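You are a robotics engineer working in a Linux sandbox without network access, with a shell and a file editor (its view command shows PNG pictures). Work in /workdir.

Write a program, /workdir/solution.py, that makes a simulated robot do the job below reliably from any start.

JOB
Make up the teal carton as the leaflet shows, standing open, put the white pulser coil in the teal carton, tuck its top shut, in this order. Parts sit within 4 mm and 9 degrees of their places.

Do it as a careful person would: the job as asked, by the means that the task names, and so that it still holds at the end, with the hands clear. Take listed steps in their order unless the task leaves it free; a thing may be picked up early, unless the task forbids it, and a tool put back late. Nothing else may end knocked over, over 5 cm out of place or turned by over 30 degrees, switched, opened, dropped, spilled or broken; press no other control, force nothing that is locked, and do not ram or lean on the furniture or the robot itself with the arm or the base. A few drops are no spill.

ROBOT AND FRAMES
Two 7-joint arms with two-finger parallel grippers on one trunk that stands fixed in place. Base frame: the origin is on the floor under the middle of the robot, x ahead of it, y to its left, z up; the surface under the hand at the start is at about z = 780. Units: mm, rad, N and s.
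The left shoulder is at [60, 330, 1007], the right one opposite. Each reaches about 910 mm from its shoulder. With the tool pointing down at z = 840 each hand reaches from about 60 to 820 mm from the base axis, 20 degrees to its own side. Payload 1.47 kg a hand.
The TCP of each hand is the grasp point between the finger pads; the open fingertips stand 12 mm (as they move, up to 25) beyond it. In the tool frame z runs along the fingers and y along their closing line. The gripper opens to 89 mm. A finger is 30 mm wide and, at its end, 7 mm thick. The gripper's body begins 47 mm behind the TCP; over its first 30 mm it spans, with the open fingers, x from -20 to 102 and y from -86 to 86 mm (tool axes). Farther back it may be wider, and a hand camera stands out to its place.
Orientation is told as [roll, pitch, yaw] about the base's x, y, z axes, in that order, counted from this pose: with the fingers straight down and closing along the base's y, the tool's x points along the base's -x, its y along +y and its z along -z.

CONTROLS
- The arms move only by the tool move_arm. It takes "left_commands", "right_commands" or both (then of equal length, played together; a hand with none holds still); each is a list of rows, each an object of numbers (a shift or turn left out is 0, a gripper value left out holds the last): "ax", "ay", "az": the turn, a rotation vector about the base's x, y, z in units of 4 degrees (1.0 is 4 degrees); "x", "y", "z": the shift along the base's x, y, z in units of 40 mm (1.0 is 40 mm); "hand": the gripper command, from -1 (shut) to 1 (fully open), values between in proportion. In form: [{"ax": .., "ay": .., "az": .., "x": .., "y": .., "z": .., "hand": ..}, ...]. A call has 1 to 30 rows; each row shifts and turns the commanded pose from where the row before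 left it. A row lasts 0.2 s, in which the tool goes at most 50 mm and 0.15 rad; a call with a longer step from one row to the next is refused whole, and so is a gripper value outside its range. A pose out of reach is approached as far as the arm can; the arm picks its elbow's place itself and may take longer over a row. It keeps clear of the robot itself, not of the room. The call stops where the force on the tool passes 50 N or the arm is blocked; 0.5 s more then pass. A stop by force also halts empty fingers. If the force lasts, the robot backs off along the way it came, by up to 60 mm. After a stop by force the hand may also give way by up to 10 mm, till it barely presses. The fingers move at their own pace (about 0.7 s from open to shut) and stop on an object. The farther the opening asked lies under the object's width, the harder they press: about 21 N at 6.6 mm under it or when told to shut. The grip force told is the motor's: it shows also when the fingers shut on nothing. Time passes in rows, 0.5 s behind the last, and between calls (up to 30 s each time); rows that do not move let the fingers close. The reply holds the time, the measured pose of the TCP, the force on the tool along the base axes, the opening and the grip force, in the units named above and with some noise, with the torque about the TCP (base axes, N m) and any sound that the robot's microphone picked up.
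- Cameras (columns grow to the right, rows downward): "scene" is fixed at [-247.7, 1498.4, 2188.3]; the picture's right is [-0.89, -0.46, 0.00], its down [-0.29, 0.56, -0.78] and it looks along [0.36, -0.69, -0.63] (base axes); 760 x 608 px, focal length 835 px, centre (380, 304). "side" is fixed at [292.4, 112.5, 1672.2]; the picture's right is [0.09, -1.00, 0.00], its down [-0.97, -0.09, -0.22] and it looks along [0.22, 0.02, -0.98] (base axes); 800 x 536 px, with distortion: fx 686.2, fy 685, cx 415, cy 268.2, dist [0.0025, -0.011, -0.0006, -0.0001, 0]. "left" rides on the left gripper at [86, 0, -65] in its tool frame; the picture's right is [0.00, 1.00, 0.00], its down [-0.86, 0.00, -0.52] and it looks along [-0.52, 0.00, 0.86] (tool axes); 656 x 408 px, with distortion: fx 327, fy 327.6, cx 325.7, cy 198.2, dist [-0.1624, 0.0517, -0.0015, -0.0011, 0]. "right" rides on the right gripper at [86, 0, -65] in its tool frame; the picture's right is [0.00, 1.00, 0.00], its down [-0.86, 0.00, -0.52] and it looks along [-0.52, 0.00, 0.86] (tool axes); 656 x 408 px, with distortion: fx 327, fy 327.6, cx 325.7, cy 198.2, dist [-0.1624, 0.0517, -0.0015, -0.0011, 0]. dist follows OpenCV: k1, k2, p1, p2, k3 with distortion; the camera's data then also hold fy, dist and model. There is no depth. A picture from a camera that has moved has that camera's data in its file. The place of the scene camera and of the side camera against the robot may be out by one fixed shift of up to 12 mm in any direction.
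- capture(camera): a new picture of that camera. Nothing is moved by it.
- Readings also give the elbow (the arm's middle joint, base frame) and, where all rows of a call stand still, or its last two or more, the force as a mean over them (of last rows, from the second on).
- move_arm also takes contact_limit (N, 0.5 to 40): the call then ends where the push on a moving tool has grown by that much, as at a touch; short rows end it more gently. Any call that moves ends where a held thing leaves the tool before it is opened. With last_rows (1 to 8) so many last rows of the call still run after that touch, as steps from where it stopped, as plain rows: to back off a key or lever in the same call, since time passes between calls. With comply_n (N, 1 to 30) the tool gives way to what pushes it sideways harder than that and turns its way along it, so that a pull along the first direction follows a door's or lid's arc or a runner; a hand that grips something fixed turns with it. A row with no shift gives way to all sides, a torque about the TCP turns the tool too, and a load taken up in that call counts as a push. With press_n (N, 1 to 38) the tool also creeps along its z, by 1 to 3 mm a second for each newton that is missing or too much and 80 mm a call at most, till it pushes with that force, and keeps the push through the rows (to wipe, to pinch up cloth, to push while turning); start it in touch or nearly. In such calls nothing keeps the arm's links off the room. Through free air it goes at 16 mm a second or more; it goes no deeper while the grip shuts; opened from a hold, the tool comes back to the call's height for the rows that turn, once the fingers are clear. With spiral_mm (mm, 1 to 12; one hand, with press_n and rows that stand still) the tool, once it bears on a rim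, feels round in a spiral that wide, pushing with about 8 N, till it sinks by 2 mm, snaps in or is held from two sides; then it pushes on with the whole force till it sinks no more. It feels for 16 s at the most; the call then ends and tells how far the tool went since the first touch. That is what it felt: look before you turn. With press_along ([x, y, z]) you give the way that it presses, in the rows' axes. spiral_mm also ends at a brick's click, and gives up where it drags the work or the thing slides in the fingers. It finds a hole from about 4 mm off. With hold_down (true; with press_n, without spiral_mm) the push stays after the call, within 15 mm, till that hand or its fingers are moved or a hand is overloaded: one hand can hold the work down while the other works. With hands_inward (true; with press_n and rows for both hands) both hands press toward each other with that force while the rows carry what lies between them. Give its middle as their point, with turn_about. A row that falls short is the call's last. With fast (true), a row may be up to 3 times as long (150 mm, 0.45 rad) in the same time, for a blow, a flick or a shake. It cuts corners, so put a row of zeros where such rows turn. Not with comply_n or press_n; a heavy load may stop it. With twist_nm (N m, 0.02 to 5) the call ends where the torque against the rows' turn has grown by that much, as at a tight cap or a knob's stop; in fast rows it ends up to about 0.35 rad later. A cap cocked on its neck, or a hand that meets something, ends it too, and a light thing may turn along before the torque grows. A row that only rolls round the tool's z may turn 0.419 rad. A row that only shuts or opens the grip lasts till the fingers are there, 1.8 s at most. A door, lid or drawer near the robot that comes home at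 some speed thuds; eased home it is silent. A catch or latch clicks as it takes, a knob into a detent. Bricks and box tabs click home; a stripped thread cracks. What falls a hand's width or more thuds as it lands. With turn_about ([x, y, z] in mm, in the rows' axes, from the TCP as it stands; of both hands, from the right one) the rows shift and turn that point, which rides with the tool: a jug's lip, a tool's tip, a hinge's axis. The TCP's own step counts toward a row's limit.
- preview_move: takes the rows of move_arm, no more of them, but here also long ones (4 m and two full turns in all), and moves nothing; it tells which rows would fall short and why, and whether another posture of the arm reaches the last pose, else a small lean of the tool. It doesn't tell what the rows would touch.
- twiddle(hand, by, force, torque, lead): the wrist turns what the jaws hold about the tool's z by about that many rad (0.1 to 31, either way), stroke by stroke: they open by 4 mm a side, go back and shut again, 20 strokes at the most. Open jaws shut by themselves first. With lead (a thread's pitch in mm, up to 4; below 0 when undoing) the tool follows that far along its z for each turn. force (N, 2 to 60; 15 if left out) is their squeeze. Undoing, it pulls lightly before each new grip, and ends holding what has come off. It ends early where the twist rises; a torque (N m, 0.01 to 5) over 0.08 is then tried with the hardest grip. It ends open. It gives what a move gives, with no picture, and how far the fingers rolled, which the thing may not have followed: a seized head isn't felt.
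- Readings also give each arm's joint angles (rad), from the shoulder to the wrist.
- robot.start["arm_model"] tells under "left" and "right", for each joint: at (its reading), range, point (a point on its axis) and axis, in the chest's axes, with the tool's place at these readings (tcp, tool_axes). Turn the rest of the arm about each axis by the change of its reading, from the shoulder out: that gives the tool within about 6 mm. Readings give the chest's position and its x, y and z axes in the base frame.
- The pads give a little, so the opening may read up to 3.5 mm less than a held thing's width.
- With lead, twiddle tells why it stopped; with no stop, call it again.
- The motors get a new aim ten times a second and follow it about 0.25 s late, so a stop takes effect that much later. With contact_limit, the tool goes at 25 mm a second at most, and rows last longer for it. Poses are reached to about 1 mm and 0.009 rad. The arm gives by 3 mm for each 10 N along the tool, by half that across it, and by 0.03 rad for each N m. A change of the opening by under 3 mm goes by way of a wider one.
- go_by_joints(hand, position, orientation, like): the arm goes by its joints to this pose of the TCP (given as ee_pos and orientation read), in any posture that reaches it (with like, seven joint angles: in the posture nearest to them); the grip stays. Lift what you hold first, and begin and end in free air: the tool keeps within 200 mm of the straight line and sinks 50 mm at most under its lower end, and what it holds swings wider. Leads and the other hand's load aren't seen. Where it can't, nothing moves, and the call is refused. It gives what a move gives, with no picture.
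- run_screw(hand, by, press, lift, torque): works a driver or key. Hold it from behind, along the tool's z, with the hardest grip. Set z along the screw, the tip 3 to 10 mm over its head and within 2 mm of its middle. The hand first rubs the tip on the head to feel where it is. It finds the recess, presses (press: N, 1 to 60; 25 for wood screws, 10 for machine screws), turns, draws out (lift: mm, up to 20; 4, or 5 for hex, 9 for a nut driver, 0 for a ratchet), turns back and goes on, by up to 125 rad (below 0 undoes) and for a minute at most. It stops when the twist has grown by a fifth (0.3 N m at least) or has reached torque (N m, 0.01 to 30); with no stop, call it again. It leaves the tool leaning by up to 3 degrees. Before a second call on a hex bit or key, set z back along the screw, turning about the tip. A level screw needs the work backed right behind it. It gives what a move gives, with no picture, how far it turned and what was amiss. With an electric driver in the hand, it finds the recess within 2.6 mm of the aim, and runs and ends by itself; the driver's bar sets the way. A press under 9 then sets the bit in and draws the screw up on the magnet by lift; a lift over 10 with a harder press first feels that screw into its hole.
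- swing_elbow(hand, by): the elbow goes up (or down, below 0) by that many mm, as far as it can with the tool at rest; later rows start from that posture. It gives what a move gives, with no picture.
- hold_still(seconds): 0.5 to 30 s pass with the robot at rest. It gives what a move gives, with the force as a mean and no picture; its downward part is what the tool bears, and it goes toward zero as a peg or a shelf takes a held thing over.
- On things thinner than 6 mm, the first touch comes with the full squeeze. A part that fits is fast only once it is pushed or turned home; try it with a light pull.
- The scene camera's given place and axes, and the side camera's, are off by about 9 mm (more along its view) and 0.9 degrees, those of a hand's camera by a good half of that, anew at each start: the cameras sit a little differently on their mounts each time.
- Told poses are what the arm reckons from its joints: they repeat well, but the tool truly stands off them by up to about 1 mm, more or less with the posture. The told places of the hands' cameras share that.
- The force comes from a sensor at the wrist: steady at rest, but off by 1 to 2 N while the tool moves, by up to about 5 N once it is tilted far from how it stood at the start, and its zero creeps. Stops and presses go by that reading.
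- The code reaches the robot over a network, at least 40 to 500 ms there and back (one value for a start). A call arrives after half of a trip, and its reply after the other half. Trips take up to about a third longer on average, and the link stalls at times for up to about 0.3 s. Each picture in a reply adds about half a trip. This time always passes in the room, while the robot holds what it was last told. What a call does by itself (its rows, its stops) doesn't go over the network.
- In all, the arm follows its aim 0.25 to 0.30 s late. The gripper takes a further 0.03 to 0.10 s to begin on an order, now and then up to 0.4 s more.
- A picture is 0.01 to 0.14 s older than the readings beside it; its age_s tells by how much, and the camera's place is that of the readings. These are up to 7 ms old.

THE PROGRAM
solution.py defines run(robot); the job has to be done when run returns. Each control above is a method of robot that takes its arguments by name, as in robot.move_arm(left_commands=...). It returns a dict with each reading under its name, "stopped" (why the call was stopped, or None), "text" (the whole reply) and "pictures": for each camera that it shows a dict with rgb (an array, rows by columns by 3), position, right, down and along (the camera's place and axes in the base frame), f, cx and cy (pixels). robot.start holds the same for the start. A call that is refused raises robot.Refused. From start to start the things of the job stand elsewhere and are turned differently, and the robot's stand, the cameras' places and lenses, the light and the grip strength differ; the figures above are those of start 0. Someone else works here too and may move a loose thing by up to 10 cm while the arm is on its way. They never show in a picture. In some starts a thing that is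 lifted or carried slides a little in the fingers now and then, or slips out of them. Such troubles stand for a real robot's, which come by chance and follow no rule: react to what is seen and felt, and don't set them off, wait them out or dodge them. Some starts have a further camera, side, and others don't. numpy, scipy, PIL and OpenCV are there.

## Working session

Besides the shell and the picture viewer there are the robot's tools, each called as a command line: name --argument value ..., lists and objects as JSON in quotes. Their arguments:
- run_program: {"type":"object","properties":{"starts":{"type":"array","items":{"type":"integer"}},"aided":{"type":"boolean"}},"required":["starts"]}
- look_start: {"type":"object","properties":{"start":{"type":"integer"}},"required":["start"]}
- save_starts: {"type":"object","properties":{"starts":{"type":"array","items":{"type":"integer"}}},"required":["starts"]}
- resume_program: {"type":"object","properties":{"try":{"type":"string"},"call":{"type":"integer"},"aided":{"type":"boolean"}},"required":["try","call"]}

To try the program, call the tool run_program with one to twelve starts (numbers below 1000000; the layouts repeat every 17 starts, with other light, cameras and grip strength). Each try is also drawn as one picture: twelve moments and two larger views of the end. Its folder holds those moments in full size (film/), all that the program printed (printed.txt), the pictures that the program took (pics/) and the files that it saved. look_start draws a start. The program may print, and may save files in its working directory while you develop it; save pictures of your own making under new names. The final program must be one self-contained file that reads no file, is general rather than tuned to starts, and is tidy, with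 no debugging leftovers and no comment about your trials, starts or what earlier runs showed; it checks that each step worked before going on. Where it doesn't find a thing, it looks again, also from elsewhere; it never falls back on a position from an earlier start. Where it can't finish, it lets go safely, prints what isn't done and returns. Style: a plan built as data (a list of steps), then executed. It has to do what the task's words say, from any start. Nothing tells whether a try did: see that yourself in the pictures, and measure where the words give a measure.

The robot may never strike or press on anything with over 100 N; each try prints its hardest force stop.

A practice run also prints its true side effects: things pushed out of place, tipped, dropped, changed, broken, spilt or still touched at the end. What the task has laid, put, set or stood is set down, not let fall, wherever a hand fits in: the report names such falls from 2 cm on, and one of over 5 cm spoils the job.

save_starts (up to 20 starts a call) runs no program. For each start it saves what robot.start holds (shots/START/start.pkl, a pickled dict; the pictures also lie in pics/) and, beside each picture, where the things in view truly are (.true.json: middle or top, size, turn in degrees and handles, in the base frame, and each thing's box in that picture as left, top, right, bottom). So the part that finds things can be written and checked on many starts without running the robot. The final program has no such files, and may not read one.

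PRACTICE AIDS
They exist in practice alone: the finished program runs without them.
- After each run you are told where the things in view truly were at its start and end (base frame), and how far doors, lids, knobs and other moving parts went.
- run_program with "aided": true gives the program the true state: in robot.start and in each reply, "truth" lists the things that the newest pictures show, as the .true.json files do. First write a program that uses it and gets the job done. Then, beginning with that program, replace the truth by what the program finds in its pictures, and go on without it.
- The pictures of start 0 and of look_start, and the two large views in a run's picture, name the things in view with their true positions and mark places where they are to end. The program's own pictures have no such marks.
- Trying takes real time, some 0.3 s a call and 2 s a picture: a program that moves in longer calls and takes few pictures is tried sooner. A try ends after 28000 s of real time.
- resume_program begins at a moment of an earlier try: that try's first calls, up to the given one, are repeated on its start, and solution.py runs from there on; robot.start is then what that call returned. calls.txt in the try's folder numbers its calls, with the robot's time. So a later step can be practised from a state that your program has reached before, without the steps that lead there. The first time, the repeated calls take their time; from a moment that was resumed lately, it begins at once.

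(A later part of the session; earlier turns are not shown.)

```bash
cd /workdir && sed -n 1,330p src/d_job.py
```

```text
# ---------------------------------------------------------------- the job

def holder_grip(pitch, tip):
    """The left TCP in the carton frame: fingers on front and back, the hand pitched toward the top."""
    return tips(BASE, rot(X, -pitch) @ frame(-Z, Y), tip, SIDE)[0]


def across(lean=0, away=0):
    """The right hand in an end frame, closing across the lid's hinge; it leans toward the
    tuck's side and away from the left hand."""
    return rot(X, -away) @ frame(rot(Y, lean) @ -Z, Y)


def facing(point, distance, yaw, lean=0, aside=0):
    """A hand that points at a place from that far, leaning toward its camera's side and across."""
    R = rot(Z, yaw) @ rot(Y, lean) @ rot(X, aside) @ down(0)
    return pose(R, point - R @ (25, 0, distance))


ALONG = frame(-Z, -X)                  # the right hand closing along the lid's hinge
CARRY, STEADY = holder_grip(15, (0, -3.5, -4)), holder_grip(25, (0, -3.5, 9))
UPRIGHT = pose(frame(Y, -X))           # the carton on its spot, the top lid's hinge away from the robot
INVERTED = pose(rot(X, -90))
CLEAR = pose(rot(X, -3), (0, 4, 0.6))  # keeps the right hand off the left one's camera
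ENTRY = 102                            # a tuck bent this far goes in between the wall and the dust flaps
STATION = 170                          # the carton is made up this high over the table
SHOULDER = {"left": np.array([60, 330]), "right": np.array([60, -330])}
LOOKOUTS = ((0, (530, -20)), (30, (520, 170)), (-20, (560, -140)), (-70, (520, -20)))
CARTON, COIL = Load(SIDE, "find the carton"), Load(COIL_WIDE, "find the coil")
SIDELONG = (-0.34, -0.29, -0.17, 2.5, 1.03, 1.47, -2.24)   # the left arm with its hand level
PARKING = {"left": (pose(down(0), (380, 380, 1110)), (0.3, 0.15, 0.05, 2.0, 0.0, 1.0, 0.4)),
           "right": (pose(down(0), (400, -300, 1100)), (0.7, 0.2, 0.0, 1.6, 0.0, 1.3, 0.5))}


class Job:
    def __init__(self, robot):
        self.link = Link(robot)
        self.left, self.right = Arm(self.link, "left"), Arm(self.link, "right")
        self.views = [View(robot.start["pictures"][arm.side], arm.mount)
                      for arm in (self.right, self.left) if arm.side in robot.start["pictures"]]
        self.carton = None             # as last seen
        self.rest = self.table = self.coil = self.spot = self.station = None
        self.grip = CARRY              # the left TCP in the carton frame
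        self.E = None                  # the end being worked on
        self.coil_grip = None          # the right TCP where it took the coil, and its lean
        self.packed = False            # whether the coil is in the carton

    def park(self, arm):
        arm.hover(shift(arm.aim, (0, 0, max(1000 - arm.aim[2, 3], 0))))
        arm.swing(*PARKING[arm.side])

    def look_around(self, *likely):
        """Pictures of the table from one place after another, those of the likely places first."""
        self.park(self.right)
        self.park(self.left)
        for yaw, place in chain(((0, place[:2]) for place in likely), LOOKOUTS):
            yield self.right.look(facing(np.r_[place, TABLE], 215, yaw, -22, 15 * (place[1] > 100)))

    def set_down(self, arm, T):
        """Put a hand's load on the table with the TCP at T, and take the hand away."""
        arm.lower(T)
        arm.release(arm.load.width + 18)
        arm.back_off(85, step=15)

    # ------------------------------------------------------------ finding things

    def find_blank(self):
        for view in chain(() if self.carton else self.views, self.look_around()):
            matches = [search(view, [lying(place, yaw, 6) for yaw in range(0, 360, 10)], 24, 4)
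                       for place in patches(view, TABLE + REST)]
            score, blank = max(matches, key=lambda match: match[0], default=(0, None))
            if score > 0.45:
                self.carton, share = fit([view], blank, (1, 5, 5, 6, 0, 0, 0, 3))
                if share > 0.6:
                    self.park(self.left)
                    return
        raise Setback("the flat carton is not in sight")

    def calibrate(self, arm, poses):
        """Solve the place of a hand's camera, and that of the blank, from several views of it."""
        views = [arm.look(T) for T in poses]
        blank, share = fit(views, self.carton, (0.5, 12, 12, 4, 1, 1, 1, 3), arm.mount, reach=40)
        if share < 0.6:
            arm.mount[:] = 0
            self.park(arm)
            raise Setback("the flat carton is not where it was", "find the blank")
        arm.mount[:3] -= finger_miss(views, arm.pose, arm.gap) * arm.pose[:3, 2] @ views[-1].told[:3, :3]
        self.carton = fit(views, blank, (2, 2, 2, 1, 1, 1, 1, 3), reach=4)[0]

    def survey(self):
        place, arm = self.carton.K[:3, 3], self.right
        toward = heading(place[:2] - SHOULDER["right"])
        self.park(arm)
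        way = rot(Z, toward) @ rot(Y, -30) @ -Z
        poses = [pose(frame(way, rot(Z, toward + yaw) @ X), place - 150 * way) for yaw in (-95, -10, 75)]
        self.calibrate(arm, poses)
        self.rest = level(self.carton.K)
        views = self.views[:1] + list(islice(self.look_around(), 2))
        self.table = TableMap(views, place)
        self.find_coil(views)
        self.choose_spot()
        self.park(arm)

    def find_coil(self, views=(), likely=(), skip=()):
        """Pick out likely places in wide views, and look at each from close by."""
        arm, seen = self.right, list(skip)
        rest = apply(self.rest, [(x, 0, PIN_TOP) for x in (-25, 0, 25)])
        for view in chain(views, self.look_around(*likely)):
            for score, F in spot_coil(view, pose(p=(550, 0, TABLE + PIN_TOP)), 330, 12):
                place = F[:3, 3]
                if score < 0.06 or self.table.at(self.table.to_edge, place)[0] < 15:
                    continue
                if all(np.linalg.norm(place - other) > 25 for other in chain(seen, rest)):
                    seen.append(place)
                    toward = heading(place[:2] - SHOULDER["right"])
                    score, F = spot_coil(arm.look(facing(place, 135, toward, -18)), pose(p=place), 30)[0]
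                    if score > 0.14:
                        self.coil = F
                        return
        raise Setback("the coil is not in sight")

    def recover_coil(self):
        """Look for a lost coil in the carton, then under the hand, then all over the table."""
        under = self.right.aim[:3, 3]
        self.right.hover(shift(self.right.aim, max(TABLE + 150 - under[2], 0) * Z))
        if self.sight_contents():
            return "steady the carton"
        self.find_coil(likely=[under], skip=[self.carton.K[:3, 3]])
        return "pick up the coil"

    def find_carton(self):
        """Find a carton that was dropped or moved, and see how it has come to rest."""
        arm, table, seen = self.right, self.table, []
        last = self.left.aim[:3, 3] if self.carton.K[2, 3] > TABLE + 60 else self.carton.K[:3, 3]
        for view in self.look_around(last):
            for place in sorted(patches(view, TABLE + HALF), key=lambda place: np.linalg.norm(place - last)):
                clear = min(table.at(distances, place)[0] for distances in (table.to_edge, table.to_tall))
                if clear < 3 or any(np.linalg.norm(place - other) < 35 for other in seen):
                    continue
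                seen.append(place)
                toward, views = heading(place[:2] - SHOULDER["right"]), []
                for turn, lean in ((-130, 32), (0, 10), (120, 32)):
                    arm.turn_to(facing(place, 180, toward + turn, lean), strict=False)
                    views.append(arm.look())
                carton, likeness = locate(views, self.carton, place)
                if likeness > 0.4:
                    return self.take_up(carton)
        raise Setback("the carton is not in sight")

    def take_up(self, carton):
        """Bring the hands to a carton that was found again; tells how to go on with it."""
        self.carton = carton
        if carton.upright:
            return "restand the carton"
        if self.packed:
            raise Setback("the carton has fallen over with the coil in it")
        self.park(self.right)
        self.left.turn_to((pose(down(heading(carton.K[:3, 1])), carton.K[:3, 3] + 150 * Z), 76))
        return "lift the carton"

    def choose_spot(self):
        """The place for the carton that leaves both hands the most room, near the rest, and the
        station: a place in the air near it where the right hand reaches well."""
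        def lack(have, need):
            return np.maximum(need - have, 0)

        places = np.array([(x, y, TABLE) for x in range(455, 720, 6) for y in range(-250, 250, 6)])
        rest = apply(self.rest, [(x, y, 0) for x in (-40, 0, 45) for y in (-22, 22)])
        reach = {side: np.linalg.norm(places[:, :2] - SHOULDER[side], axis=1) for side in SHOULDER}
        table, options = self.table, []
        for yaw in (-8, -2, 5, 14, 23):
            R = rot(Z, yaw)
            near = (np.r_[rest, [self.coil[:3, 3]]] - places[:, None]) @ R
            apart = np.linalg.norm(near[..., :2], axis=2)
            lane = np.hypot(lack(55, abs(near[..., 0])), lack(70, abs(near[..., 1] - 90)))
            to_edge = table.at(table.to_edge, places)
            hemmed = 5 * lack(to_edge, 40) + 0.35 * lack(to_edge, 90) + 5 * lack(750, reach["left"])
            for behind, need in ((-100, 66), (-80, 75), (0, 112), (100, 80), (200, 45), (300, 15)):
                hemmed += 2 * lack(table.at(table.to_tall, places + R @ Y * behind), need)
            cost = hemmed + 5 * lack(645, reach["right"])
            cost += 3 * lack(apart[:, :-1].min(1), 75) + 3 * lack(lane[:, :-1].min(1), 8)
            cost += 2 * lack(apart[:, -1], 95) + 2 * lack(lane[:, -1], 22)
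            cost += 1.5 * lack(self.coil_grips(places, R @ X)[1].max(0), 18)
            cost += 0.03 * np.linalg.norm(places - self.rest[:3, 3], axis=1) + 0.1 * abs(yaw - 12)
            spot = places[cost.argmin()]
            aloft = hemmed + 20 * lack(585, reach["right"]) + 0.1 * np.linalg.norm(places - spot, axis=1)
            options.append((cost.min(), pose(R, spot), pose(R, places[aloft.argmin()] + STATION * Z)))
        _, self.spot, self.station = min(options, key=lambda option: option[0])

    # ------------------------------------------------------------ opening the blank

    def sight_blank(self):
        place, yaw = self.carton.K[:3, 3], heading(self.carton.K[:3, 1])
        self.park(self.left)
        self.calibrate(self.left, [facing(place, 115, turn, lean)
                                   for turn, lean in ((yaw - 170, -18), (yaw - 85, -18), (yaw, 12), (yaw, -15))])

    def open_blank(self):
        """Squeeze the blank by its folded edges and bend it past square, so that it stays open."""
        arm, R = self.left, down(90)

        def near_finger(x, z, lean):
            return tips(W, rot(Y, -lean) @ R, (x, 0, z), OPEN, -1)

        def both(x, z, lean, gap):
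            leaning = rot(Y, -lean) @ R
            return tips(W, leaning, np.array([x, 0, z]) + 10.5 * leaning[:, 2], gap)

        W = level(self.carton.K)
        arm.hover(near_finger(-48, 90, 12), near_finger(-48, 40, 12))
        for last in (False, True):
            blank, share = fit([arm.look()], self.carton, (1, 4, 4, 3, 1, 1, 3, 3))
            if share < 0.4 or np.linalg.norm((blank.K - self.carton.K)[:3, 3]) > 4:
                raise Setback("the flat carton has moved", "find the blank")
            if not last:
                arm.move(near_finger(-48, 8, 12), step=5, contact_limit=3)
        arm.move(near_finger(-40, 8, 12), near_finger(-40, 8, 3.5), near_finger(-40, 10, -2.5), step=5, turn=0.03)
        arm.grip(37)
        arm.attempt(both(26, 58.5, 8, 37), step=30, turn=0.1)
        arm.attempt(both(18.8, 54.6, 22, 37), step=10)
        self.link.wait(1)
        arm.move(both(19, 50, 22, 48), both(17, 46, 20, 58), both(14, 44, 12, 68), both(14, 44, 0, 76),
                 step=10, turn=0.05)
        self.link.wait(1)
        self.carton = lying(apply(W, (14, 0, 0)), heading(W[:3, 0]), 90)
        arm.hover(shift(arm.aim, 45 * Z))

    def lift_carton(self):
        """Take the lying carton by its upright walls and bring it to the station, bottom up."""
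        arm, believed = self.left, self.carton
        place, yaw = believed.K[:3, 3], heading(believed.K[:3, 1])
        views = [arm.look((facing(place, 95, yaw, 10, aside), 76)) for aside in (-28, 0)]
        self.carton, share = refit(views, believed)
        if share < 0.45 or abs(self.carton.corner - 90) > 40:
            flat = share < 0.45 and self.carton.bottom[0] < 80 or self.carton.corner < 50
            raise Setback("the carton does not lie open", "find the blank" if flat else "find the carton")
        quarter = self.carton.quarter
        grip = shift(CARRY, quarter % 2 * 10 * Y)
        place, toward_top = self.carton.K[:3, 3], self.carton.K[:3, 1]
        slope = np.clip(np.degrees(np.arcsin(toward_top[2])), -15, 30)
        T = pose(rot(Z, heading(toward_top) - 90) @ rot(X, slope), place) @ grip
        arm.move(shift(T, 25 * Z), T, step=15)
        self.take_hold(pose(rot(Y, 90 * quarter)) @ grip if quarter else CARRY)
        arm.move(shift(T, 40 * Z), step=10)
        arm.turn_to(pose(self.station[:3, :3], place + 70 * Z) @ grip)
        arm.hover(self.station @ INVERTED @ CARRY)

    # ------------------------------------------------------------ the carton in the left hand

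    def take_hold(self, grip):
        self.left.seize(CARTON, 38)
        self.grip = grip

    @property
    def held(self):
        """Where the carton should be, going by the left hand."""
        return self.left.pose @ inv(self.grip)

    def inspect(self, end, doubt=(1.5, 3, 3, 3, 1, 1, 4)):
        """Look at the held carton from both hands; returns the right one's view, and how far the
        carton is off its place."""
        arm, K = self.right, self.held
        views = [self.left.look(), arm.look(tips(K @ ENDS[end], across(away=20), (0, 15, 80), arm.opening))]
        self.carton, share = fit(views, replace(self.carton, K=K), doubt)
        self.E = self.carton.K @ ENDS[end]
        if share < 0.4:
            raise Setback("the carton is not seen in the left hand")
        off = inv(K) @ self.carton.K
        return views[1], off[:3, 3], np.degrees(rotvec(off[:3, :3]))

    def reseat(self, grip, pinch):
        """Take the carton by its sides, and let the left hand grip it anew: that squares it.
        If the left hand is to come from another side, it makes room for the turn."""
        left, right, end = self.left, self.right, ENDS["bottom"]
        K, T, turning = self.held, left.pose, self.grip[:3, 2] @ grip[:3, 2] < 0.7
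        off = inv(K) @ self.carton.K
        tilt = np.degrees(rotvec(off[:3, :3])[0])
        E = K @ pose(rot(X, tilt * (abs(tilt) > 3)), off[:3, 3] * (0, 1, 1)) @ end
        right.turn_to(tips(E, ALONG, (0, 0, 75), 60))
        right.move(tips(E, ALONG, (0, 0, 30), 60), tips(E, ALONG, (0, 0, -8.5), SIDE)[0], step=15)
        right.grip(pinch)
        left.release(66 if turning else 54)
        try:
            goal = tips(T @ inv(grip) @ end, ALONG, (0, 0, -8.5), SIDE)[0]
            if turning:
                left.back_off(55, step=15)
                right.turn_to(goal, strict=False)
                left.move(T, step=10)
            right.attempt(goal, step=3, turn=0.05)
            self.take_hold(grip)
        finally:
            right.grip(58)
            right.back_off(85, step=20)

    def square(self):
        if self.grip[:3, 2] @ CARRY[:3, 2] < 0.7:
            self.carton = replace(self.carton, K=self.held)
            self.reseat(CARRY, 42)
        self.right.hover(tips(self.held @ ENDS["bottom"], across(away=20), (0, 60, 120), 60))
        self.inspect("bottom", (1.5, 5, 5, 6, 1, 1, 10))
        self.reseat(CARRY, 43)
        self.carton = replace(self.carton, corner=90)
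        _, off, turn = self.inspect("bottom")
        if abs(self.carton.corner - 90) > 2.5 or abs(off).max() > 4 or abs(turn).max() > 4:
            raise Setback("the carton is not square in the hand")

    def roll(self, way, K):
        left, right = self.left, self.right
        right.hover(shift(right.aim, (0, -120, 40)))
        left.hover(left.aim @ pose(rot(Z, 90 * way)), self.station @ K @ STEADY)

    def turn_over(self):
        self.reseat(STEADY, 41)
        self.roll(1, UPRIGHT)
        _, off, turn = self.inspect("top")
        if abs(off).max() > 5 or abs(turn).max() > 5:
            self.roll(-1, INVERTED)
            self.inspect("bottom", (1.5, 5, 5, 6, 1, 1, 2))
            raise Setback("the carton has slid in the fingers")

    # ------------------------------------------------------------ the carton on its spot

    @property
    def standing(self):
        return shift(self.spot, (HALF + 1) * Z) @ UPRIGHT

    def stand(self):
        left, right = self.left, self.right
```

```bash
cd /workdir && sed -n 331,700p src/d_job.py; cat src/e_plan.py src/z_dev.py; cat drop1.py
```

```text
        right.hover(shift(right.aim, (0, -90, 20)))
        if not left.lower(self.standing @ self.grip):
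            left.hover(shift(left.aim, 90 * Z))
            self.coil = shift(self.spot, PIN_TOP * Z)   # nothing else is loose on the table
            self.choose_spot()
            raise Setback("something is in the way of the carton")
        self.carton = replace(self.carton, K=self.standing)
        self.let_go()
        try:
            self.sight_standing()
        finally:
            left.hover(shift(left.aim, self.spot[:3, :3] @ (0, 110, 110)))

    def restand(self):
        """Carry the standing carton to its spot by its top, and hold it there; lift it if the top is not creased yet."""
        arm, E = self.right, self.carton.K @ ENDS["top"]
        arm.turn_to(tips(E, ALONG, (0, 0, 75), 66))
        arm.move(tips(E, ALONG, (0, 0, 30), 66), tips(E, ALONG, (0, 0, -8.5), SIDE)[0], step=15)
        arm.seize(CARTON, 38)
        T = tips(self.standing @ ENDS["top"], ALONG, (0, 0, -8.5), SIDE)[0]
        arm.hover(shift(arm.aim, 45 * Z), step=15)
        arm.turn_to(shift(T, 45 * Z))
        self.set_down(arm, T)
        self.carton = replace(self.carton, K=self.standing)
        self.steady()
        if self.packed:
            return "fold the top dust flaps"
        if self.carton.top[0] > -50:
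            arm.hover(shift(arm.aim, (0, -120, 150)))
            self.left.hover(shift(self.left.aim, 45 * Z), self.station @ UPRIGHT @ STEADY)
            self.inspect("top")
        return "crease the top tuck"

    def let_go(self):
        """Open the left hand and draw it out level, from under the lid."""
        left = self.left
        left.release(62)
        T = pose(left.aim[:3, :3], [*left.aim[:2, 3], (self.carton.K @ STEADY)[2, 3]])
        out = self.carton.K[:3, 2]
        left.hover(T, shift(T, 22 * out), shift(T, 45 * out + 8 * Z), step=8)

    def sight_standing(self):
        """Measure the free carton with both cameras."""
        K = self.carton.K
        T = K @ STEADY
        if self.left.aim[2, 2] < -0.9:
            self.left.swing(shift(T, 240 * K[:3, 2] + 200 * Z), SIDELONG)
        views = [self.left.look(shift(T, 30 * Z - 135 * T[:3, 2])),
                 self.right.look(tips(K @ ENDS["top"], across(away=10), (0, 10, 75), self.right.opening))]
        carton, share = fit(views, self.carton, (4, 1, 4, 0.5, 5, 0.5))
        off = inv(self.standing) @ carton.K
        if share < 0.5 or np.linalg.norm(off[:3, 3]) > 12 or np.degrees(np.linalg.norm(rotvec(off[:3, :3]))) > 12:
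            raise Setback("the carton does not stand where it was put", "find the carton")
        self.carton = carton

    def steady(self):
        left = self.left
        self.sight_standing()
        T = self.carton.K @ STEADY
        out = self.carton.K[:3, 2]
        left.hover((shift(T, 45 * out + 10 * Z), 62))
        left.move(shift(T, 18 * out), T, step=10)
        self.take_hold(STEADY)
        self.inspect("top", (1.5, 1, 3, 1, 1, 1))

    # ------------------------------------------------------------ the flaps of one end

    def trace(self, *stops, step):
        """Lead the right hand's fingertips through stops of lean, x, z, opening and finger."""
        self.right.move(*[tips(self.E @ CLEAR, across(lean), (x, 0, z), gap, finger)
                          for lean, x, z, gap, finger in stops], step=step, turn=0.08)

    def crease(self, end):
        """Take the tuck between the fingers and swing the lid back under it, which bends the tuck in."""
        arm, hinge = self.right, np.array([-HALF, 0, 0.5])
        E = self.E @ CLEAR
        arm.hover(tips(E, across(), hinge + 75 * Z, 56))
        arm.move(tips(E, across(), hinge + 45 * Z, 6.5)[0], step=10)
        arm.grip(6.5)
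        path = ((-12, 8, 6), (-25, 15, 6), (-38, 22, 6), (-50, 27, 5), (-61, 30, 3))
        arm.move(*[tips(E, across(lean), hinge + rot(Y, lid) @ Z * LID - across(lean) @ (0, aside, 2), 6.5, -1)
                   for lid, lean, aside in path], step=5)
        arm.grip(16)
        arm.back_off(50, step=8)
        if self.sight_folds(end)[1] < 35:
            raise Setback("the tuck is not creased")

    def sight_folds(self, end):
        """The angles of a lid that stands up or leans back, and of its tuck."""
        view = self.right.look(tips(self.E @ CLEAR, across(), (-45, -15, 85), 16))
        self.carton = folds(view, self.carton, end)
        return getattr(self.carton, end)[:2]

    def lay_back(self):
        """Bend the top lid far back, out of the coil's and the fingers' way."""
        if self.sight_folds("top")[0] > -10:
            self.unbend()
        self.trace((22, -8, 60, 6.5, -1), (22, -12, 20, 6.5, -1), step=20)
        self.trace((22, -28, 12, 6.5, -1), (10, -38, 6, 6.5, -1), (-2, -43, 0.3, 6.5, -1), step=4)
        self.link.wait(2)
        self.trace((10, -38, 6, 6.5, -1), (22, -22, 16, 6.5, -1), (10, -10, 65, 16, -1), step=10)
        self.carton = replace(self.carton, top=(-72, *self.carton.top[1:]))

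    def widen(self):
        """Bend the weak top dust flap outward, so that the coil's foot gets past it."""
        arm = self.right
        arm.hover(tips(self.E, across(), (2, 0, 60), 6.5))
        arm.move(tips(self.E, across(), (2, 0, 12), 6.5), step=12)
        arm.move(tips(self.E, across(), (2, 15.5, 12), 6.5), step=4)
        self.link.wait(1)
        arm.hover(tips(self.E, across(), (2, 8, 14), 6.5), tips(self.E, across(), (2, 8, 65), 16), step=12)
        self.carton = replace(self.carton, top=(*self.carton.top[:2], -25))

    def pinch_flaps(self):
        """Sweep both bottom dust flaps inward at once, and press them flat."""
        arm, E = self.right, self.E
        arm.hover(tips(E, ALONG, (3, 0, 60), 58))
        arm.move(tips(E, ALONG, (3, 0, 9), 58), step=15)
        arm.grip(8)
        arm.move(tips(E, ALONG, (3, 0, 3), 8), tips(E, ALONG, (3, 0, 0.8), 8), step=4)
        self.link.wait(2)
        arm.hover(tips(E, ALONG, (3, 0, 65), 8), step=15)
        self.carton = replace(self.carton, bottom=(*self.carton.bottom[:2], 60))

    def push_flaps(self):
        """Fold the top dust flaps one by one with a corner of the shut fingers."""
        arm = self.right

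        def corner(away, y, z, side):
            R = across(away=away)
            return tips(self.E, R, np.array([2, y, z]) + side * 15 * R[:, 0], 8)

        arm.hover(corner(0, 38, 45, 1), step=20)
        arm.move(corner(0, 38, 14, 1), corner(0, 28, 14, 1), step=6)
        arm.move(corner(0, 16, 11, 1), corner(0, 8, 6, 1), corner(0, 3, 0, 1), step=3)
        self.link.wait(1)
        arm.move(corner(0, 3, 35, 1), corner(35, -28, 32, -1), step=20)
        arm.move(corner(35, -28, 16, -1), step=6)
        arm.move(corner(35, -18, 13, -1), corner(35, -11, 7, -1), corner(35, -8, -1.5, -1), step=3)
        self.link.wait(2)
        arm.hover(corner(35, -8, 30, -1), tips(self.E, across(), (0, 0, 65), 8), step=15)
        self.carton = replace(self.carton, top=(*self.carton.top[:2], 60))

    def sight_lid(self, end):
        """The angles of an end's lid and tuck."""
        view = self.inspect(end)[0]
        upright = min(getattr(self.carton, end)[0], 0)   # till it leans over, only its blank inside shows
        self.carton = folds(view, self.carton, end, [*range(90, 17, -4), upright], (0, 70, ENTRY))
        return getattr(self.carton, end)[:2]

    def bring_lid_over(self):
        """One finger lifts the lid along its arc and tips it over while the other holds the dust flaps down."""
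        self.trace((-4, -74, 58, 86, -1), step=25)
        self.right.grip(86)
        self.trace((-4, -74, -2, 86, -1), step=10)
        self.trace((-3, -63.8, 2.5, 79, -1), (-2, -60.5, 11, 79, -1), (0, -54.5, 19, 71, -1),
                   (0, -43.5, 26, 58, -1), (4, -26, 28, 42, -1), (12, 14, 3, 42, 1), step=5)
        self.trace((15, 14, 3, 30.5, 1), step=2.5)
        self.trace((13, -4, 22, 30.5, -1), (10, 0, 16.5, 34, -1), (3, -1, 10.8, 34, -1), step=4)

    def aim_tuck(self, end):
        """One finger holds the lid while the other bends the tuck, little by little, till it points
        at the slot behind the wall; tells whether it does."""
        arm = self.right
        doubt = np.r_[1.5, 1, 1, 1, 1, 1, 2, 0, 0, 0, 0]
        doubt[FOLDS[end]] = 5, 15
        guess = replace(self.carton, **{end: (65, getattr(self.carton, end)[1], 80)})
        self.carton = fit([arm.look()], guess, doubt, reach=10)[0]
        self.E = self.carton.K @ ENDS[end]
        self.trace((3, -1.3, 10.8, 29, -1), (3, -1.3, 10.8, 25, -1), (11.5, 23, 5.8, 28.5, 1), step=3)
        for _ in range(9):
            tuck = cut_edges(arm.look(), self.E)[1]
            if tuck > ENTRY - 2:
                break
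            arm.grip(arm.opening - np.clip((ENTRY - tuck) / 4.5, 0.8, 2.5))
        return abs(tuck - ENTRY) < 6.5

    def dip_tuck(self):
        """Take the finger off the tuck, and lower the lid till the tuck is in the slot."""
        arm = self.right
        x = apply(inv(self.E) @ arm.pose, (0, arm.gap / 2, finger_length(arm.gap)))[0] + 2
        self.trace(*[(lean, x + out, z, arm.opening, 1) for lean, out, z in ((11, 0, 5.8), (10, 0, 2.4), (2.5, 1, 2.4))],
                   step=1.5)

    def unbend(self):
        """Lead the lid back by the tuck's edge, and push that edge outward: the tuck opens again."""
        self.trace((5, 26, 12, 30, 1), (0, 26, 50, 30, 1), (0, 33, 45, 6.5, -1), (0, 33, 3, 6.5, -1), step=10)
        path = ((0, 20, 3), (0, 12, 8), (0, 3.5, 21), (3, -12.7, 30), (8, -31, 30), (12, -45, 23),
                (15, -53, 13.5), (15, -65, 20.5))
        self.trace(*[(lean, x + 7, z, 6.5, -1) for lean, x, z in path], step=5)
        self.link.wait(1)
        self.trace((15, -50, 25, 6.5, -1), (5, -35, 65, 6.5, -1), step=10)

    def tuck(self, end):
        lid, _ = self.sight_lid(end)
        if lid < 70:
            if lid > -5:
                self.unbend()
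            self.bring_lid_over()
            if not self.aim_tuck(end):
                self.unbend()
                self.carton = replace(self.carton, **{end: (-45, 70, 60)})
                raise Setback("the tuck does not point at the slot")
            self.dip_tuck()
        gap = self.right.opening
        self.trace((3, 4, 4.5, gap, -1), (0, 7, 0.8, gap, -1), step=2)
        self.trace((0, 8, 60, gap, -1), step=15)
        self.carton = replace(self.carton, **{end: (90, ENTRY, 90)})
        lid, tuck = self.sight_lid(end)
        if lid < 84 or tuck < 45:
            raise Setback("the lid is not tucked in")
        self.carton = replace(self.carton, **{end: (90, ENTRY, 90)})

    # ------------------------------------------------------------ the coil

    def coil_grips(self, middles, toward_lid):
        """Ways to take the coil by its sides, as yaw and lean, and the room that each leaves
        beside a carton standing at each of these places."""
        def distance(points, others):
            return np.linalg.norm((points[:, None] - others)[..., :2], axis=2).min(0)

        first = wrap(heading(self.coil[:3, 0]) + 30, 180) - 30
        ways, rooms = [(yaw, lean) for lean in (0, -12) for yaw in (first, first + 180) if yaw < 175], []
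        for yaw, lean in ways:
            T = pose(rot(Z, yaw) @ rot(Y, lean) @ down(0), self.coil[:3, 3])
            fingers = apply(T, [(0, y, 0) for y in (-38, -15, 15, 38)])
            body = apply(T, [(102, 0, -62), (60, 0, -62), (0, 60, -62), (0, -60, -62)])
            room = np.minimum(distance(fingers, middles) - 50,
                              distance(np.r_[fingers, body], middles + 45 * toward_lid) - 44)
            clear = self.table.at(self.table.to_tall, body).min() - 8
            rooms.append(np.minimum(room, min(2 * clear, 20)) + 0.4 * lean - 0.01 * abs(yaw + 70))
        return ways, np.array(rooms)

    def pick_coil(self):
        if self.packed:
            return "steady the carton"
        arm = self.right
        arm.hover(shift(arm.aim, 25 * Z))
        ways, rooms = self.coil_grips(self.carton.K[None, :3, 3], -self.carton.K[:3, 0])
        if rooms.max() < 0:
            self.choose_spot()
            if np.linalg.norm((self.standing - self.carton.K)[:3, 3]) > 15:
                raise Setback("the coil lies too near the carton", "restand the carton")
        yaw, lean = ways[rooms.argmax()]
        R = rot(Z, yaw) @ rot(Y, lean) @ down(0)
        floor = self.coil[:3, 3] - PIN_TOP * Z
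        arm.turn_to(tips(BASE, R, floor + 110 * Z, 40))
        for height, slack in ((50, 8), (9, 2.5)):
            stopped = arm.attempt(tips(BASE, R, floor + height * Z, 40), step=12, contact_limit=4 if height < 20 else 40)
            score, F = spot_coil(arm.look(), self.coil, 30)[0]
            off = inv(self.coil) @ F
            if score < (0.07 if np.linalg.norm(off[:3, 3]) < slack else 0.14):
                raise Setback("the coil has been moved", "find the coil")
            self.coil = F
            floor = F[:3, 3] - PIN_TOP * Z
            if stopped or np.linalg.norm(off[:3, 3]) > slack or abs(wrap(heading(off[:3, 0]), 180)) > 10:
                raise Setback("the coil is not between the fingers")
        arm.seize(COIL, 14)
        self.coil_grip = arm.aim, lean
        arm.hover(shift(arm.aim, 30 * Z), shift(arm.aim, 85 * Z))

    def put_coil_back(self):
        arm, T = self.right, self.coil_grip[0]
        arm.turn_to(shift(T, 85 * Z))
        self.set_down(arm, T)

    def put_coil(self):
        """Lower the coil along the flap that was bent outward, and let it go as deep as the fingers fit in."""
        arm, R = self.right, across(away=self.coil_grip[1])

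        def over(y, z):
            return tips(self.carton.K @ ENDS["top"], R, (0, y, z), COIL_WIDE)[0]

        arm.turn_to(over(4, 55))
        carton, share = fit([arm.look()], self.carton, (2, 0.3, 2, 0.2, 2, 0.2), reach=10)
        if share < 0.3:
            self.put_coil_back()
            raise Setback("the carton does not stand where it was put", "find the carton")
        arm.hover(over(4, 34), step=15)
        arm.attempt(over(4, 22), over(0.5, 16), over(0.5, -4.5), step=4, contact_limit=3)
        arm.release(COIL_WIDE + 4)
        arm.hover(shift(arm.aim, 25 * Z), shift(arm.aim, 70 * Z), step=8)
        if not self.sight_contents():
            raise Setback("the coil is not seen in the carton", "find the coil")

    def sight_contents(self):
        """Tells whether the coil stands in the carton."""
        arm, E = self.right, self.carton.K @ ENDS["top"]
        arm.turn_to(tips(E, across(), (0, -58, 62), arm.opening))
        score, F = spot_coil(arm.look(), pose(p=[*E[:2, 3], TABLE + PIN_TOP + 2]), 12)[0]
        self.packed = score > 0.08
        if self.packed:
            self.coil = F
        return self.packed

    # ------------------------------------------------------------ ending

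    def finish(self):
        self.let_go()
        self.sight_standing()
        self.right.hover(shift(self.right.aim, 60 * Z))

    def clear_hands(self):
        """After a setback, lift the right hand clear, and the left one if it has come out empty."""
        with suppress(Setback):
            self.right.attempt(shift(self.right.pose, 70 * Z), step=15)
            if not self.left.load:
                self.left.grip(max(self.left.opening, 62))
                self.left.attempt(shift(self.left.pose, -50 * self.left.pose[:3, 2]), step=15)

    def give_up(self):
        """Set down what the hands hold, and take them away."""
        left, right = self.left, self.right
        with suppress(Setback):
            if right.load == COIL:
                self.put_coil_back()
            elif right.load:
                self.set_down(right, tips(self.standing @ ENDS["top"], ALONG, (0, 0, -8.5), SIDE)[0])
            self.park(right)
        with suppress(Setback):
            if left.load and self.held[2, 1] > 0.5:
                self.stand()
            elif left.load:
                self.set_down(left, shift(self.spot, (HALF + 1) * Z) @ CARRY)


# ---------------------------------------------------------------- the plan

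# A lasting step stays done when a setback leads back to an earlier one.
Step = namedtuple("Step", "name action arguments lasting", defaults=((), False))

PLAN = [
    Step("find the blank", Job.find_blank),
    Step("survey the table", Job.survey, lasting=True),
    Step("measure the blank", Job.sight_blank),
    Step("open the blank", Job.open_blank),
    Step("lift the carton", Job.lift_carton),
    Step("square the carton", Job.square),
    Step("crease the bottom tuck", Job.crease, ("bottom",), lasting=True),
    Step("fold the bottom dust flaps", Job.pinch_flaps, lasting=True),
    Step("tuck the bottom shut", Job.tuck, ("bottom",), lasting=True),
    Step("turn the carton over", Job.turn_over),
    Step("crease the top tuck", Job.crease, ("top",), lasting=True),
    Step("lay the top lid back", Job.lay_back),
    Step("widen the opening", Job.widen),
    Step("stand the carton", Job.stand),
    Step("pick up the coil", Job.pick_coil),
    Step("put the coil in", Job.put_coil),
    Step("steady the carton", Job.steady),
    Step("fold the top dust flaps", Job.push_flaps),
    Step("tuck the top shut", Job.tuck, ("top",), lasting=True),
    Step("let go", Job.finish),
]
# These run only after a setback; each tells at which step the work goes on.
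REMEDIES = [
    Step("find the carton", Job.find_carton),
    Step("restand the carton", Job.restand),
    Step("find the coil", Job.recover_coil),
]
TRIES = 4


def execute(job, plan, remedies):
    steps = {step.name: step for step in plan + remedies}
    names = [step.name for step in plan]
    following = dict(zip(names, names[1:]))
    failures, done = Counter(), set()
    name = reached = names[0]
    while name:
        step = steps[name]
        reached = name if name in names else reached
        try:
            onward = None if name in done else step.action(job, *step.arguments)
            if step.lasting:
                done.add(name)
            name = onward or following.get(name)
        except Setback as setback:
            print(f"{name}: {setback}")
            failures[name] += 1
            if failures[name] >= TRIES:
                job.give_up()
                print("Not done:", ", ".join(n for n in names[names.index(reached):] if n not in done))
                return
            job.clear_hands()
            name = setback.remedy or name
    print("The coil is in the carton, and the carton is shut.")


def run(robot):
    execute(Job(robot), PLAN, REMEDIES)


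# ======== dev overlay
import pickle,base64,sys
np.set_printoptions(precision=1,suppress=True,linewidth=170)
#PARTS
LOG=[]
DEV=dict(calls=0,tag='',n=0,truth=None,line='',job=None)
def err(K,T): D=inv(T)@K;return np.r_[D[:3,3],np.degrees(rotvec(D[:3,:3]))]
def note(*a): DEV['line']+=' '+' '.join(f'{x:.1f}' if isinstance(x,float) else str(x) for x in a)
class Spy:
    def __init__(s,robot): s.r=robot;s.start=robot.start;s.Refused=robot.Refused
    def __getattr__(s,n):
        def f(**k):
            DEV['calls']+=1;o=getattr(s.r,n)(**k)
            if n=='capture':
                j=DEV['job'];DEV['truth']=o.get('truth');DEV['n']+=1
                pickle.dump(dict(pic=o['pictures'][k['camera']],truth=o.get('truth'),left=j.left.pose,right=j.right.pose,side=k['camera'],gaps=(j.left.gap,j.right.gap),mount=getattr(j,k['camera']).mount.copy(),carton=j.carton and vars(j.carton)),open(f"d_{DEV['calls']:04d}_{DEV['tag']}.pkl",'wb'))
            elif o.get('stopped') and 'held thing' not in o['stopped'] and DEV['tag']!='stand':note('<'+o['stopped'][:60]+'>')
            if n=='move_arm' and np.linalg.norm(o['right_moment'])>.25 and np.linalg.norm(o['right_contact_force'])>2.5 and DEV['tag'] not in('push_flaps','survey'):note(f"M{np.linalg.norm(o['right_moment']):.2f}@{DEV['calls']}")
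            LOG.append((DEV['calls'],DEV['tag'],n,k,{a:b for a,b in o.items() if a not in('pictures','truth')}))
            return o
        return f
def angles(end,keys='L T D1 D2'):
    p=parts(DEV['truth']);return '/'.join(f"{p[end[0].upper()+k]['now']:.0f}" if end[0].upper()+k in p else '-' for k in keys.split())
_fit=fit
def fit(views,carton,doubt,calibrate=None,reach=16):
    c,q=_fit(views,carton,doubt,calibrate,reach);p=parts(DEV['truth']);K=true_pose(p)
    if VERBOSE and reach!=5 and K is not None:note(f'q{q:.2f}',err(c.K,K).round(1).tolist().__str__().replace(' ',''),f"S{c.corner:.0f}/{p['S']['now'] if 'S' in p else -1:.0f}")
    elif reach!=5 and DEV['tag'] not in('lift_carton','find_carton') and (q<.55 or K is not None and c.corner>30 and abs(err(c.K,K)[:3]).max()>3.5):note(f'q{q:.2f}',err(c.K,K).round(0).astype(int) if K is not None else '')
    return c,q
def trueC(tr):
    p=parts(tr);K=true_pose(p);g=lambda k:p[k]['now'] if k in p else 0
    return None if K is None else Carton(K,p['S']['now'] if 'S' in p else 90,(g('TL'),g('TT'),(g('TD1')+g('TD2'))/2),(g('BL'),g('BT'),(g('BD1')+g('BD2'))/2))
def judge(name,f):
    def g(*a):
        c,q=f(*a);T=trueC(DEV['truth'])
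        if T and (name=='locate' or T.quarter or q<.6 or abs(err(c.K,T.K)).max()>4):note(f"{name} {q:.2f} k{'U' if T.upright else T.quarter} S{T.corner:.0f} tilt{np.degrees(np.arcsin(T.K[2,1])):.0f}",str(err(c.K,T.K).round().astype(int).tolist()).replace(' ',''))
        if name=='locate' and PEEK and T and np.linalg.norm((T.K[:3,3]-a[2])[:2])<60:return replace(c,K=T.K,corner=T.corner),1
        return c,q
    return g
locate,refit=judge('locate',locate),judge('refit',refit)
_in=Job.inspect
def inspect(s,end,*a):
    r=_in(s,end,*a);T=trueC(DEV['truth'])
    if T and INSPECT:note('E'+str(err(s.E,T.K@ENDS[end])[:3].round(1).tolist()).replace(' ',''),'off'+str(err(s.held,T.K)[:4].round().astype(int).tolist()).replace(' ',''))
    return r
Job.inspect=inspect;INSPECT=0
def wrap_step(step):
    def action(job,*a):
        DEV['tag']=step.action.__name__+''.join(x[0] for x in a)
        pickle.dump((DEV['calls'],step.name,{k:(vars(v) if k in('carton','table') and v else v) for k,v in vars(job).items() if k not in('link','left','right','views')},[{k:(tuple(v) if k=='load' and v else v) for k,v in vars(x).items() if k!='link'} for x in(job.left,job.right)]),open(f"state_{DEV['calls']:04d}_{DEV['tag']}.pkl",'wb'))
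        c0=DEV['calls']
        try:
            r=step.action(job,*a);n=step.action.__name__
            if n=='survey':note('spot',job.spot[:2,3],round(heading(job.spot[:3,0])),'mount',job.right.mount[:3])
            pass
            if n=='tuck':note(angles(a[0]))
            if n in('put_coil','finish','pick_coil','survey') and 'coil' in parts(DEV['truth']):
                c=parts(DEV['truth'])['coil'];K=true_pose(parts(DEV['truth']))
                if n=='put_coil' and K is not None:note('in K',apply(inv(K),c['centre']),wrap(c['yaw']-heading(K[:3,0]),90).round(),c['tilt'],'seen',apply(inv(K),job.coil[:3,3])[[0,2]],angles('top'))
                elif n!='finish':note('coil err',job.coil[:2,3]-c['centre'][:2])
            return r
        finally:
            if DEV['line']:print(f"{c0} {DEV['tag']}:{DEV['line']}");DEV['line']=''
            if STOP==DEV['tag']:raise SystemExit
    return step._replace(action=action)
_ce=cut_edges
def cut_edges(v,E):
    a=_ce(v,E);note(f"{a[1]:.0f}({angles(DEV['tag'][-1],'T')})");return a
_sl=Job.sight_lid
def sight_lid(s,end):
    a=_sl(s,end);note(f"lid{a[0]:.0f}({angles(end,'L')})");return a
Job.sight_lid=sight_lid
_sf=Job.sight_folds
def sight_folds(s,end):
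    a=_sf(s,end);t=angles(end,'L T')
    if '-'==t[-1] or t[:2]=='-/' or abs(np.array(a)-np.array(t.split('/'),float)).max()>9 or a[1]<50:note('saw %.0f/%.0f'%a,'true',t)
    return a
Job.sight_folds=sight_folds
_att=Arm.attempt
def attempt(s,*w,**o):
    r=_att(s,*w,**o)
    if r=='it fell short':
        T=w[-1][0] if isinstance(w[-1],tuple) else w[-1];note('short',T[:3,3].round(),round(heading(T[:3,0])),(s.pose-T)[:3,3].round(),np.array(s.read('joint angles')))
    return r
Arm.attempt=attempt
VERBOSE,PEEK,STOP,STATE,DONE=0,0,'',None,0
#OPTIONS
if 'hook' in globals():hook()
PLAN=[wrap_step(s) for s in PLAN];REMEDIES=[wrap_step(s) for s in REMEDIES]
def run(robot):
    resumed=STATE and robot.start['clock']>0
    if resumed:robot.start.setdefault('pictures',{})
    job=DEV['job']=Job(Spy(robot));plan=PLAN;DEV['truth']=robot.start.get('truth')
    if resumed:
        DEV['calls'],name,state,arms=pickle.loads(__import__('zlib').decompress(base64.b64decode(STATE)))
        names=[s.name for s in PLAN];i=names.index(name) if name in names else DONE
        plan=[Step('resume',lambda job:name)]+[s._replace(action=lambda *a:None) if s.lasting and k<i else s for k,s in enumerate(PLAN)]
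        for k,v in state.items():
            if k=='carton' and v:v=Carton(**v)
            if k=='table' and v:t=TableMap.__new__(TableMap);vars(t).update(v);v=t
            setattr(job,k,v)
        for a,d in zip((job.left,job.right),arms):vars(a).update(d);a.load=None if not a.load else CARTON if a.side=='left' else COIL
    try:execute(job,plan,REMEDIES)
    except SystemExit:pass
    finally:pickle.dump(LOG,open('log.pkl','wb'))
    print('calls',DEV['calls'],'t',round(job.link.reading['clock']))


def hook():
    global TRIES,print
    TRIES=30;_p=print;miss=[0]
    def print(*a):
        if 'dropped' in a[0]:miss[0]=0;return
        _p(*a);miss[0]+=': the' in a[0]
        if miss[0]>=3:raise SystemExit
    rng=np.random.default_rng(SEED);left=[N]
    def drop(job):
        if not left[0]:raise SystemExit
        left[0]-=1
        a=job.left;job.right.hover(shift(job.right.aim,(0,-120,40)))
        R=job.station[:3,:3]@rot(X,-rng.uniform(0,90))@rot(Y,rng.choice([-35,0,35])) if job.grip is not STEADY and job.held[2,1]<0 else job.held[:3,:3]@rot(Z,rng.choice([0,0,0,-50]))
        K=pose(R,[*PLACE,TABLE+rng.uniform(85,170)])
        a.hover(K@job.grip);job.carton=replace(job.carton,K=K);a.release(48);job.link.wait(1)
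        raise Setback('dropped','find the carton')
    PLAN.insert([s.name for s in PLAN].index(BEFORE),Step('drop',drop))
```

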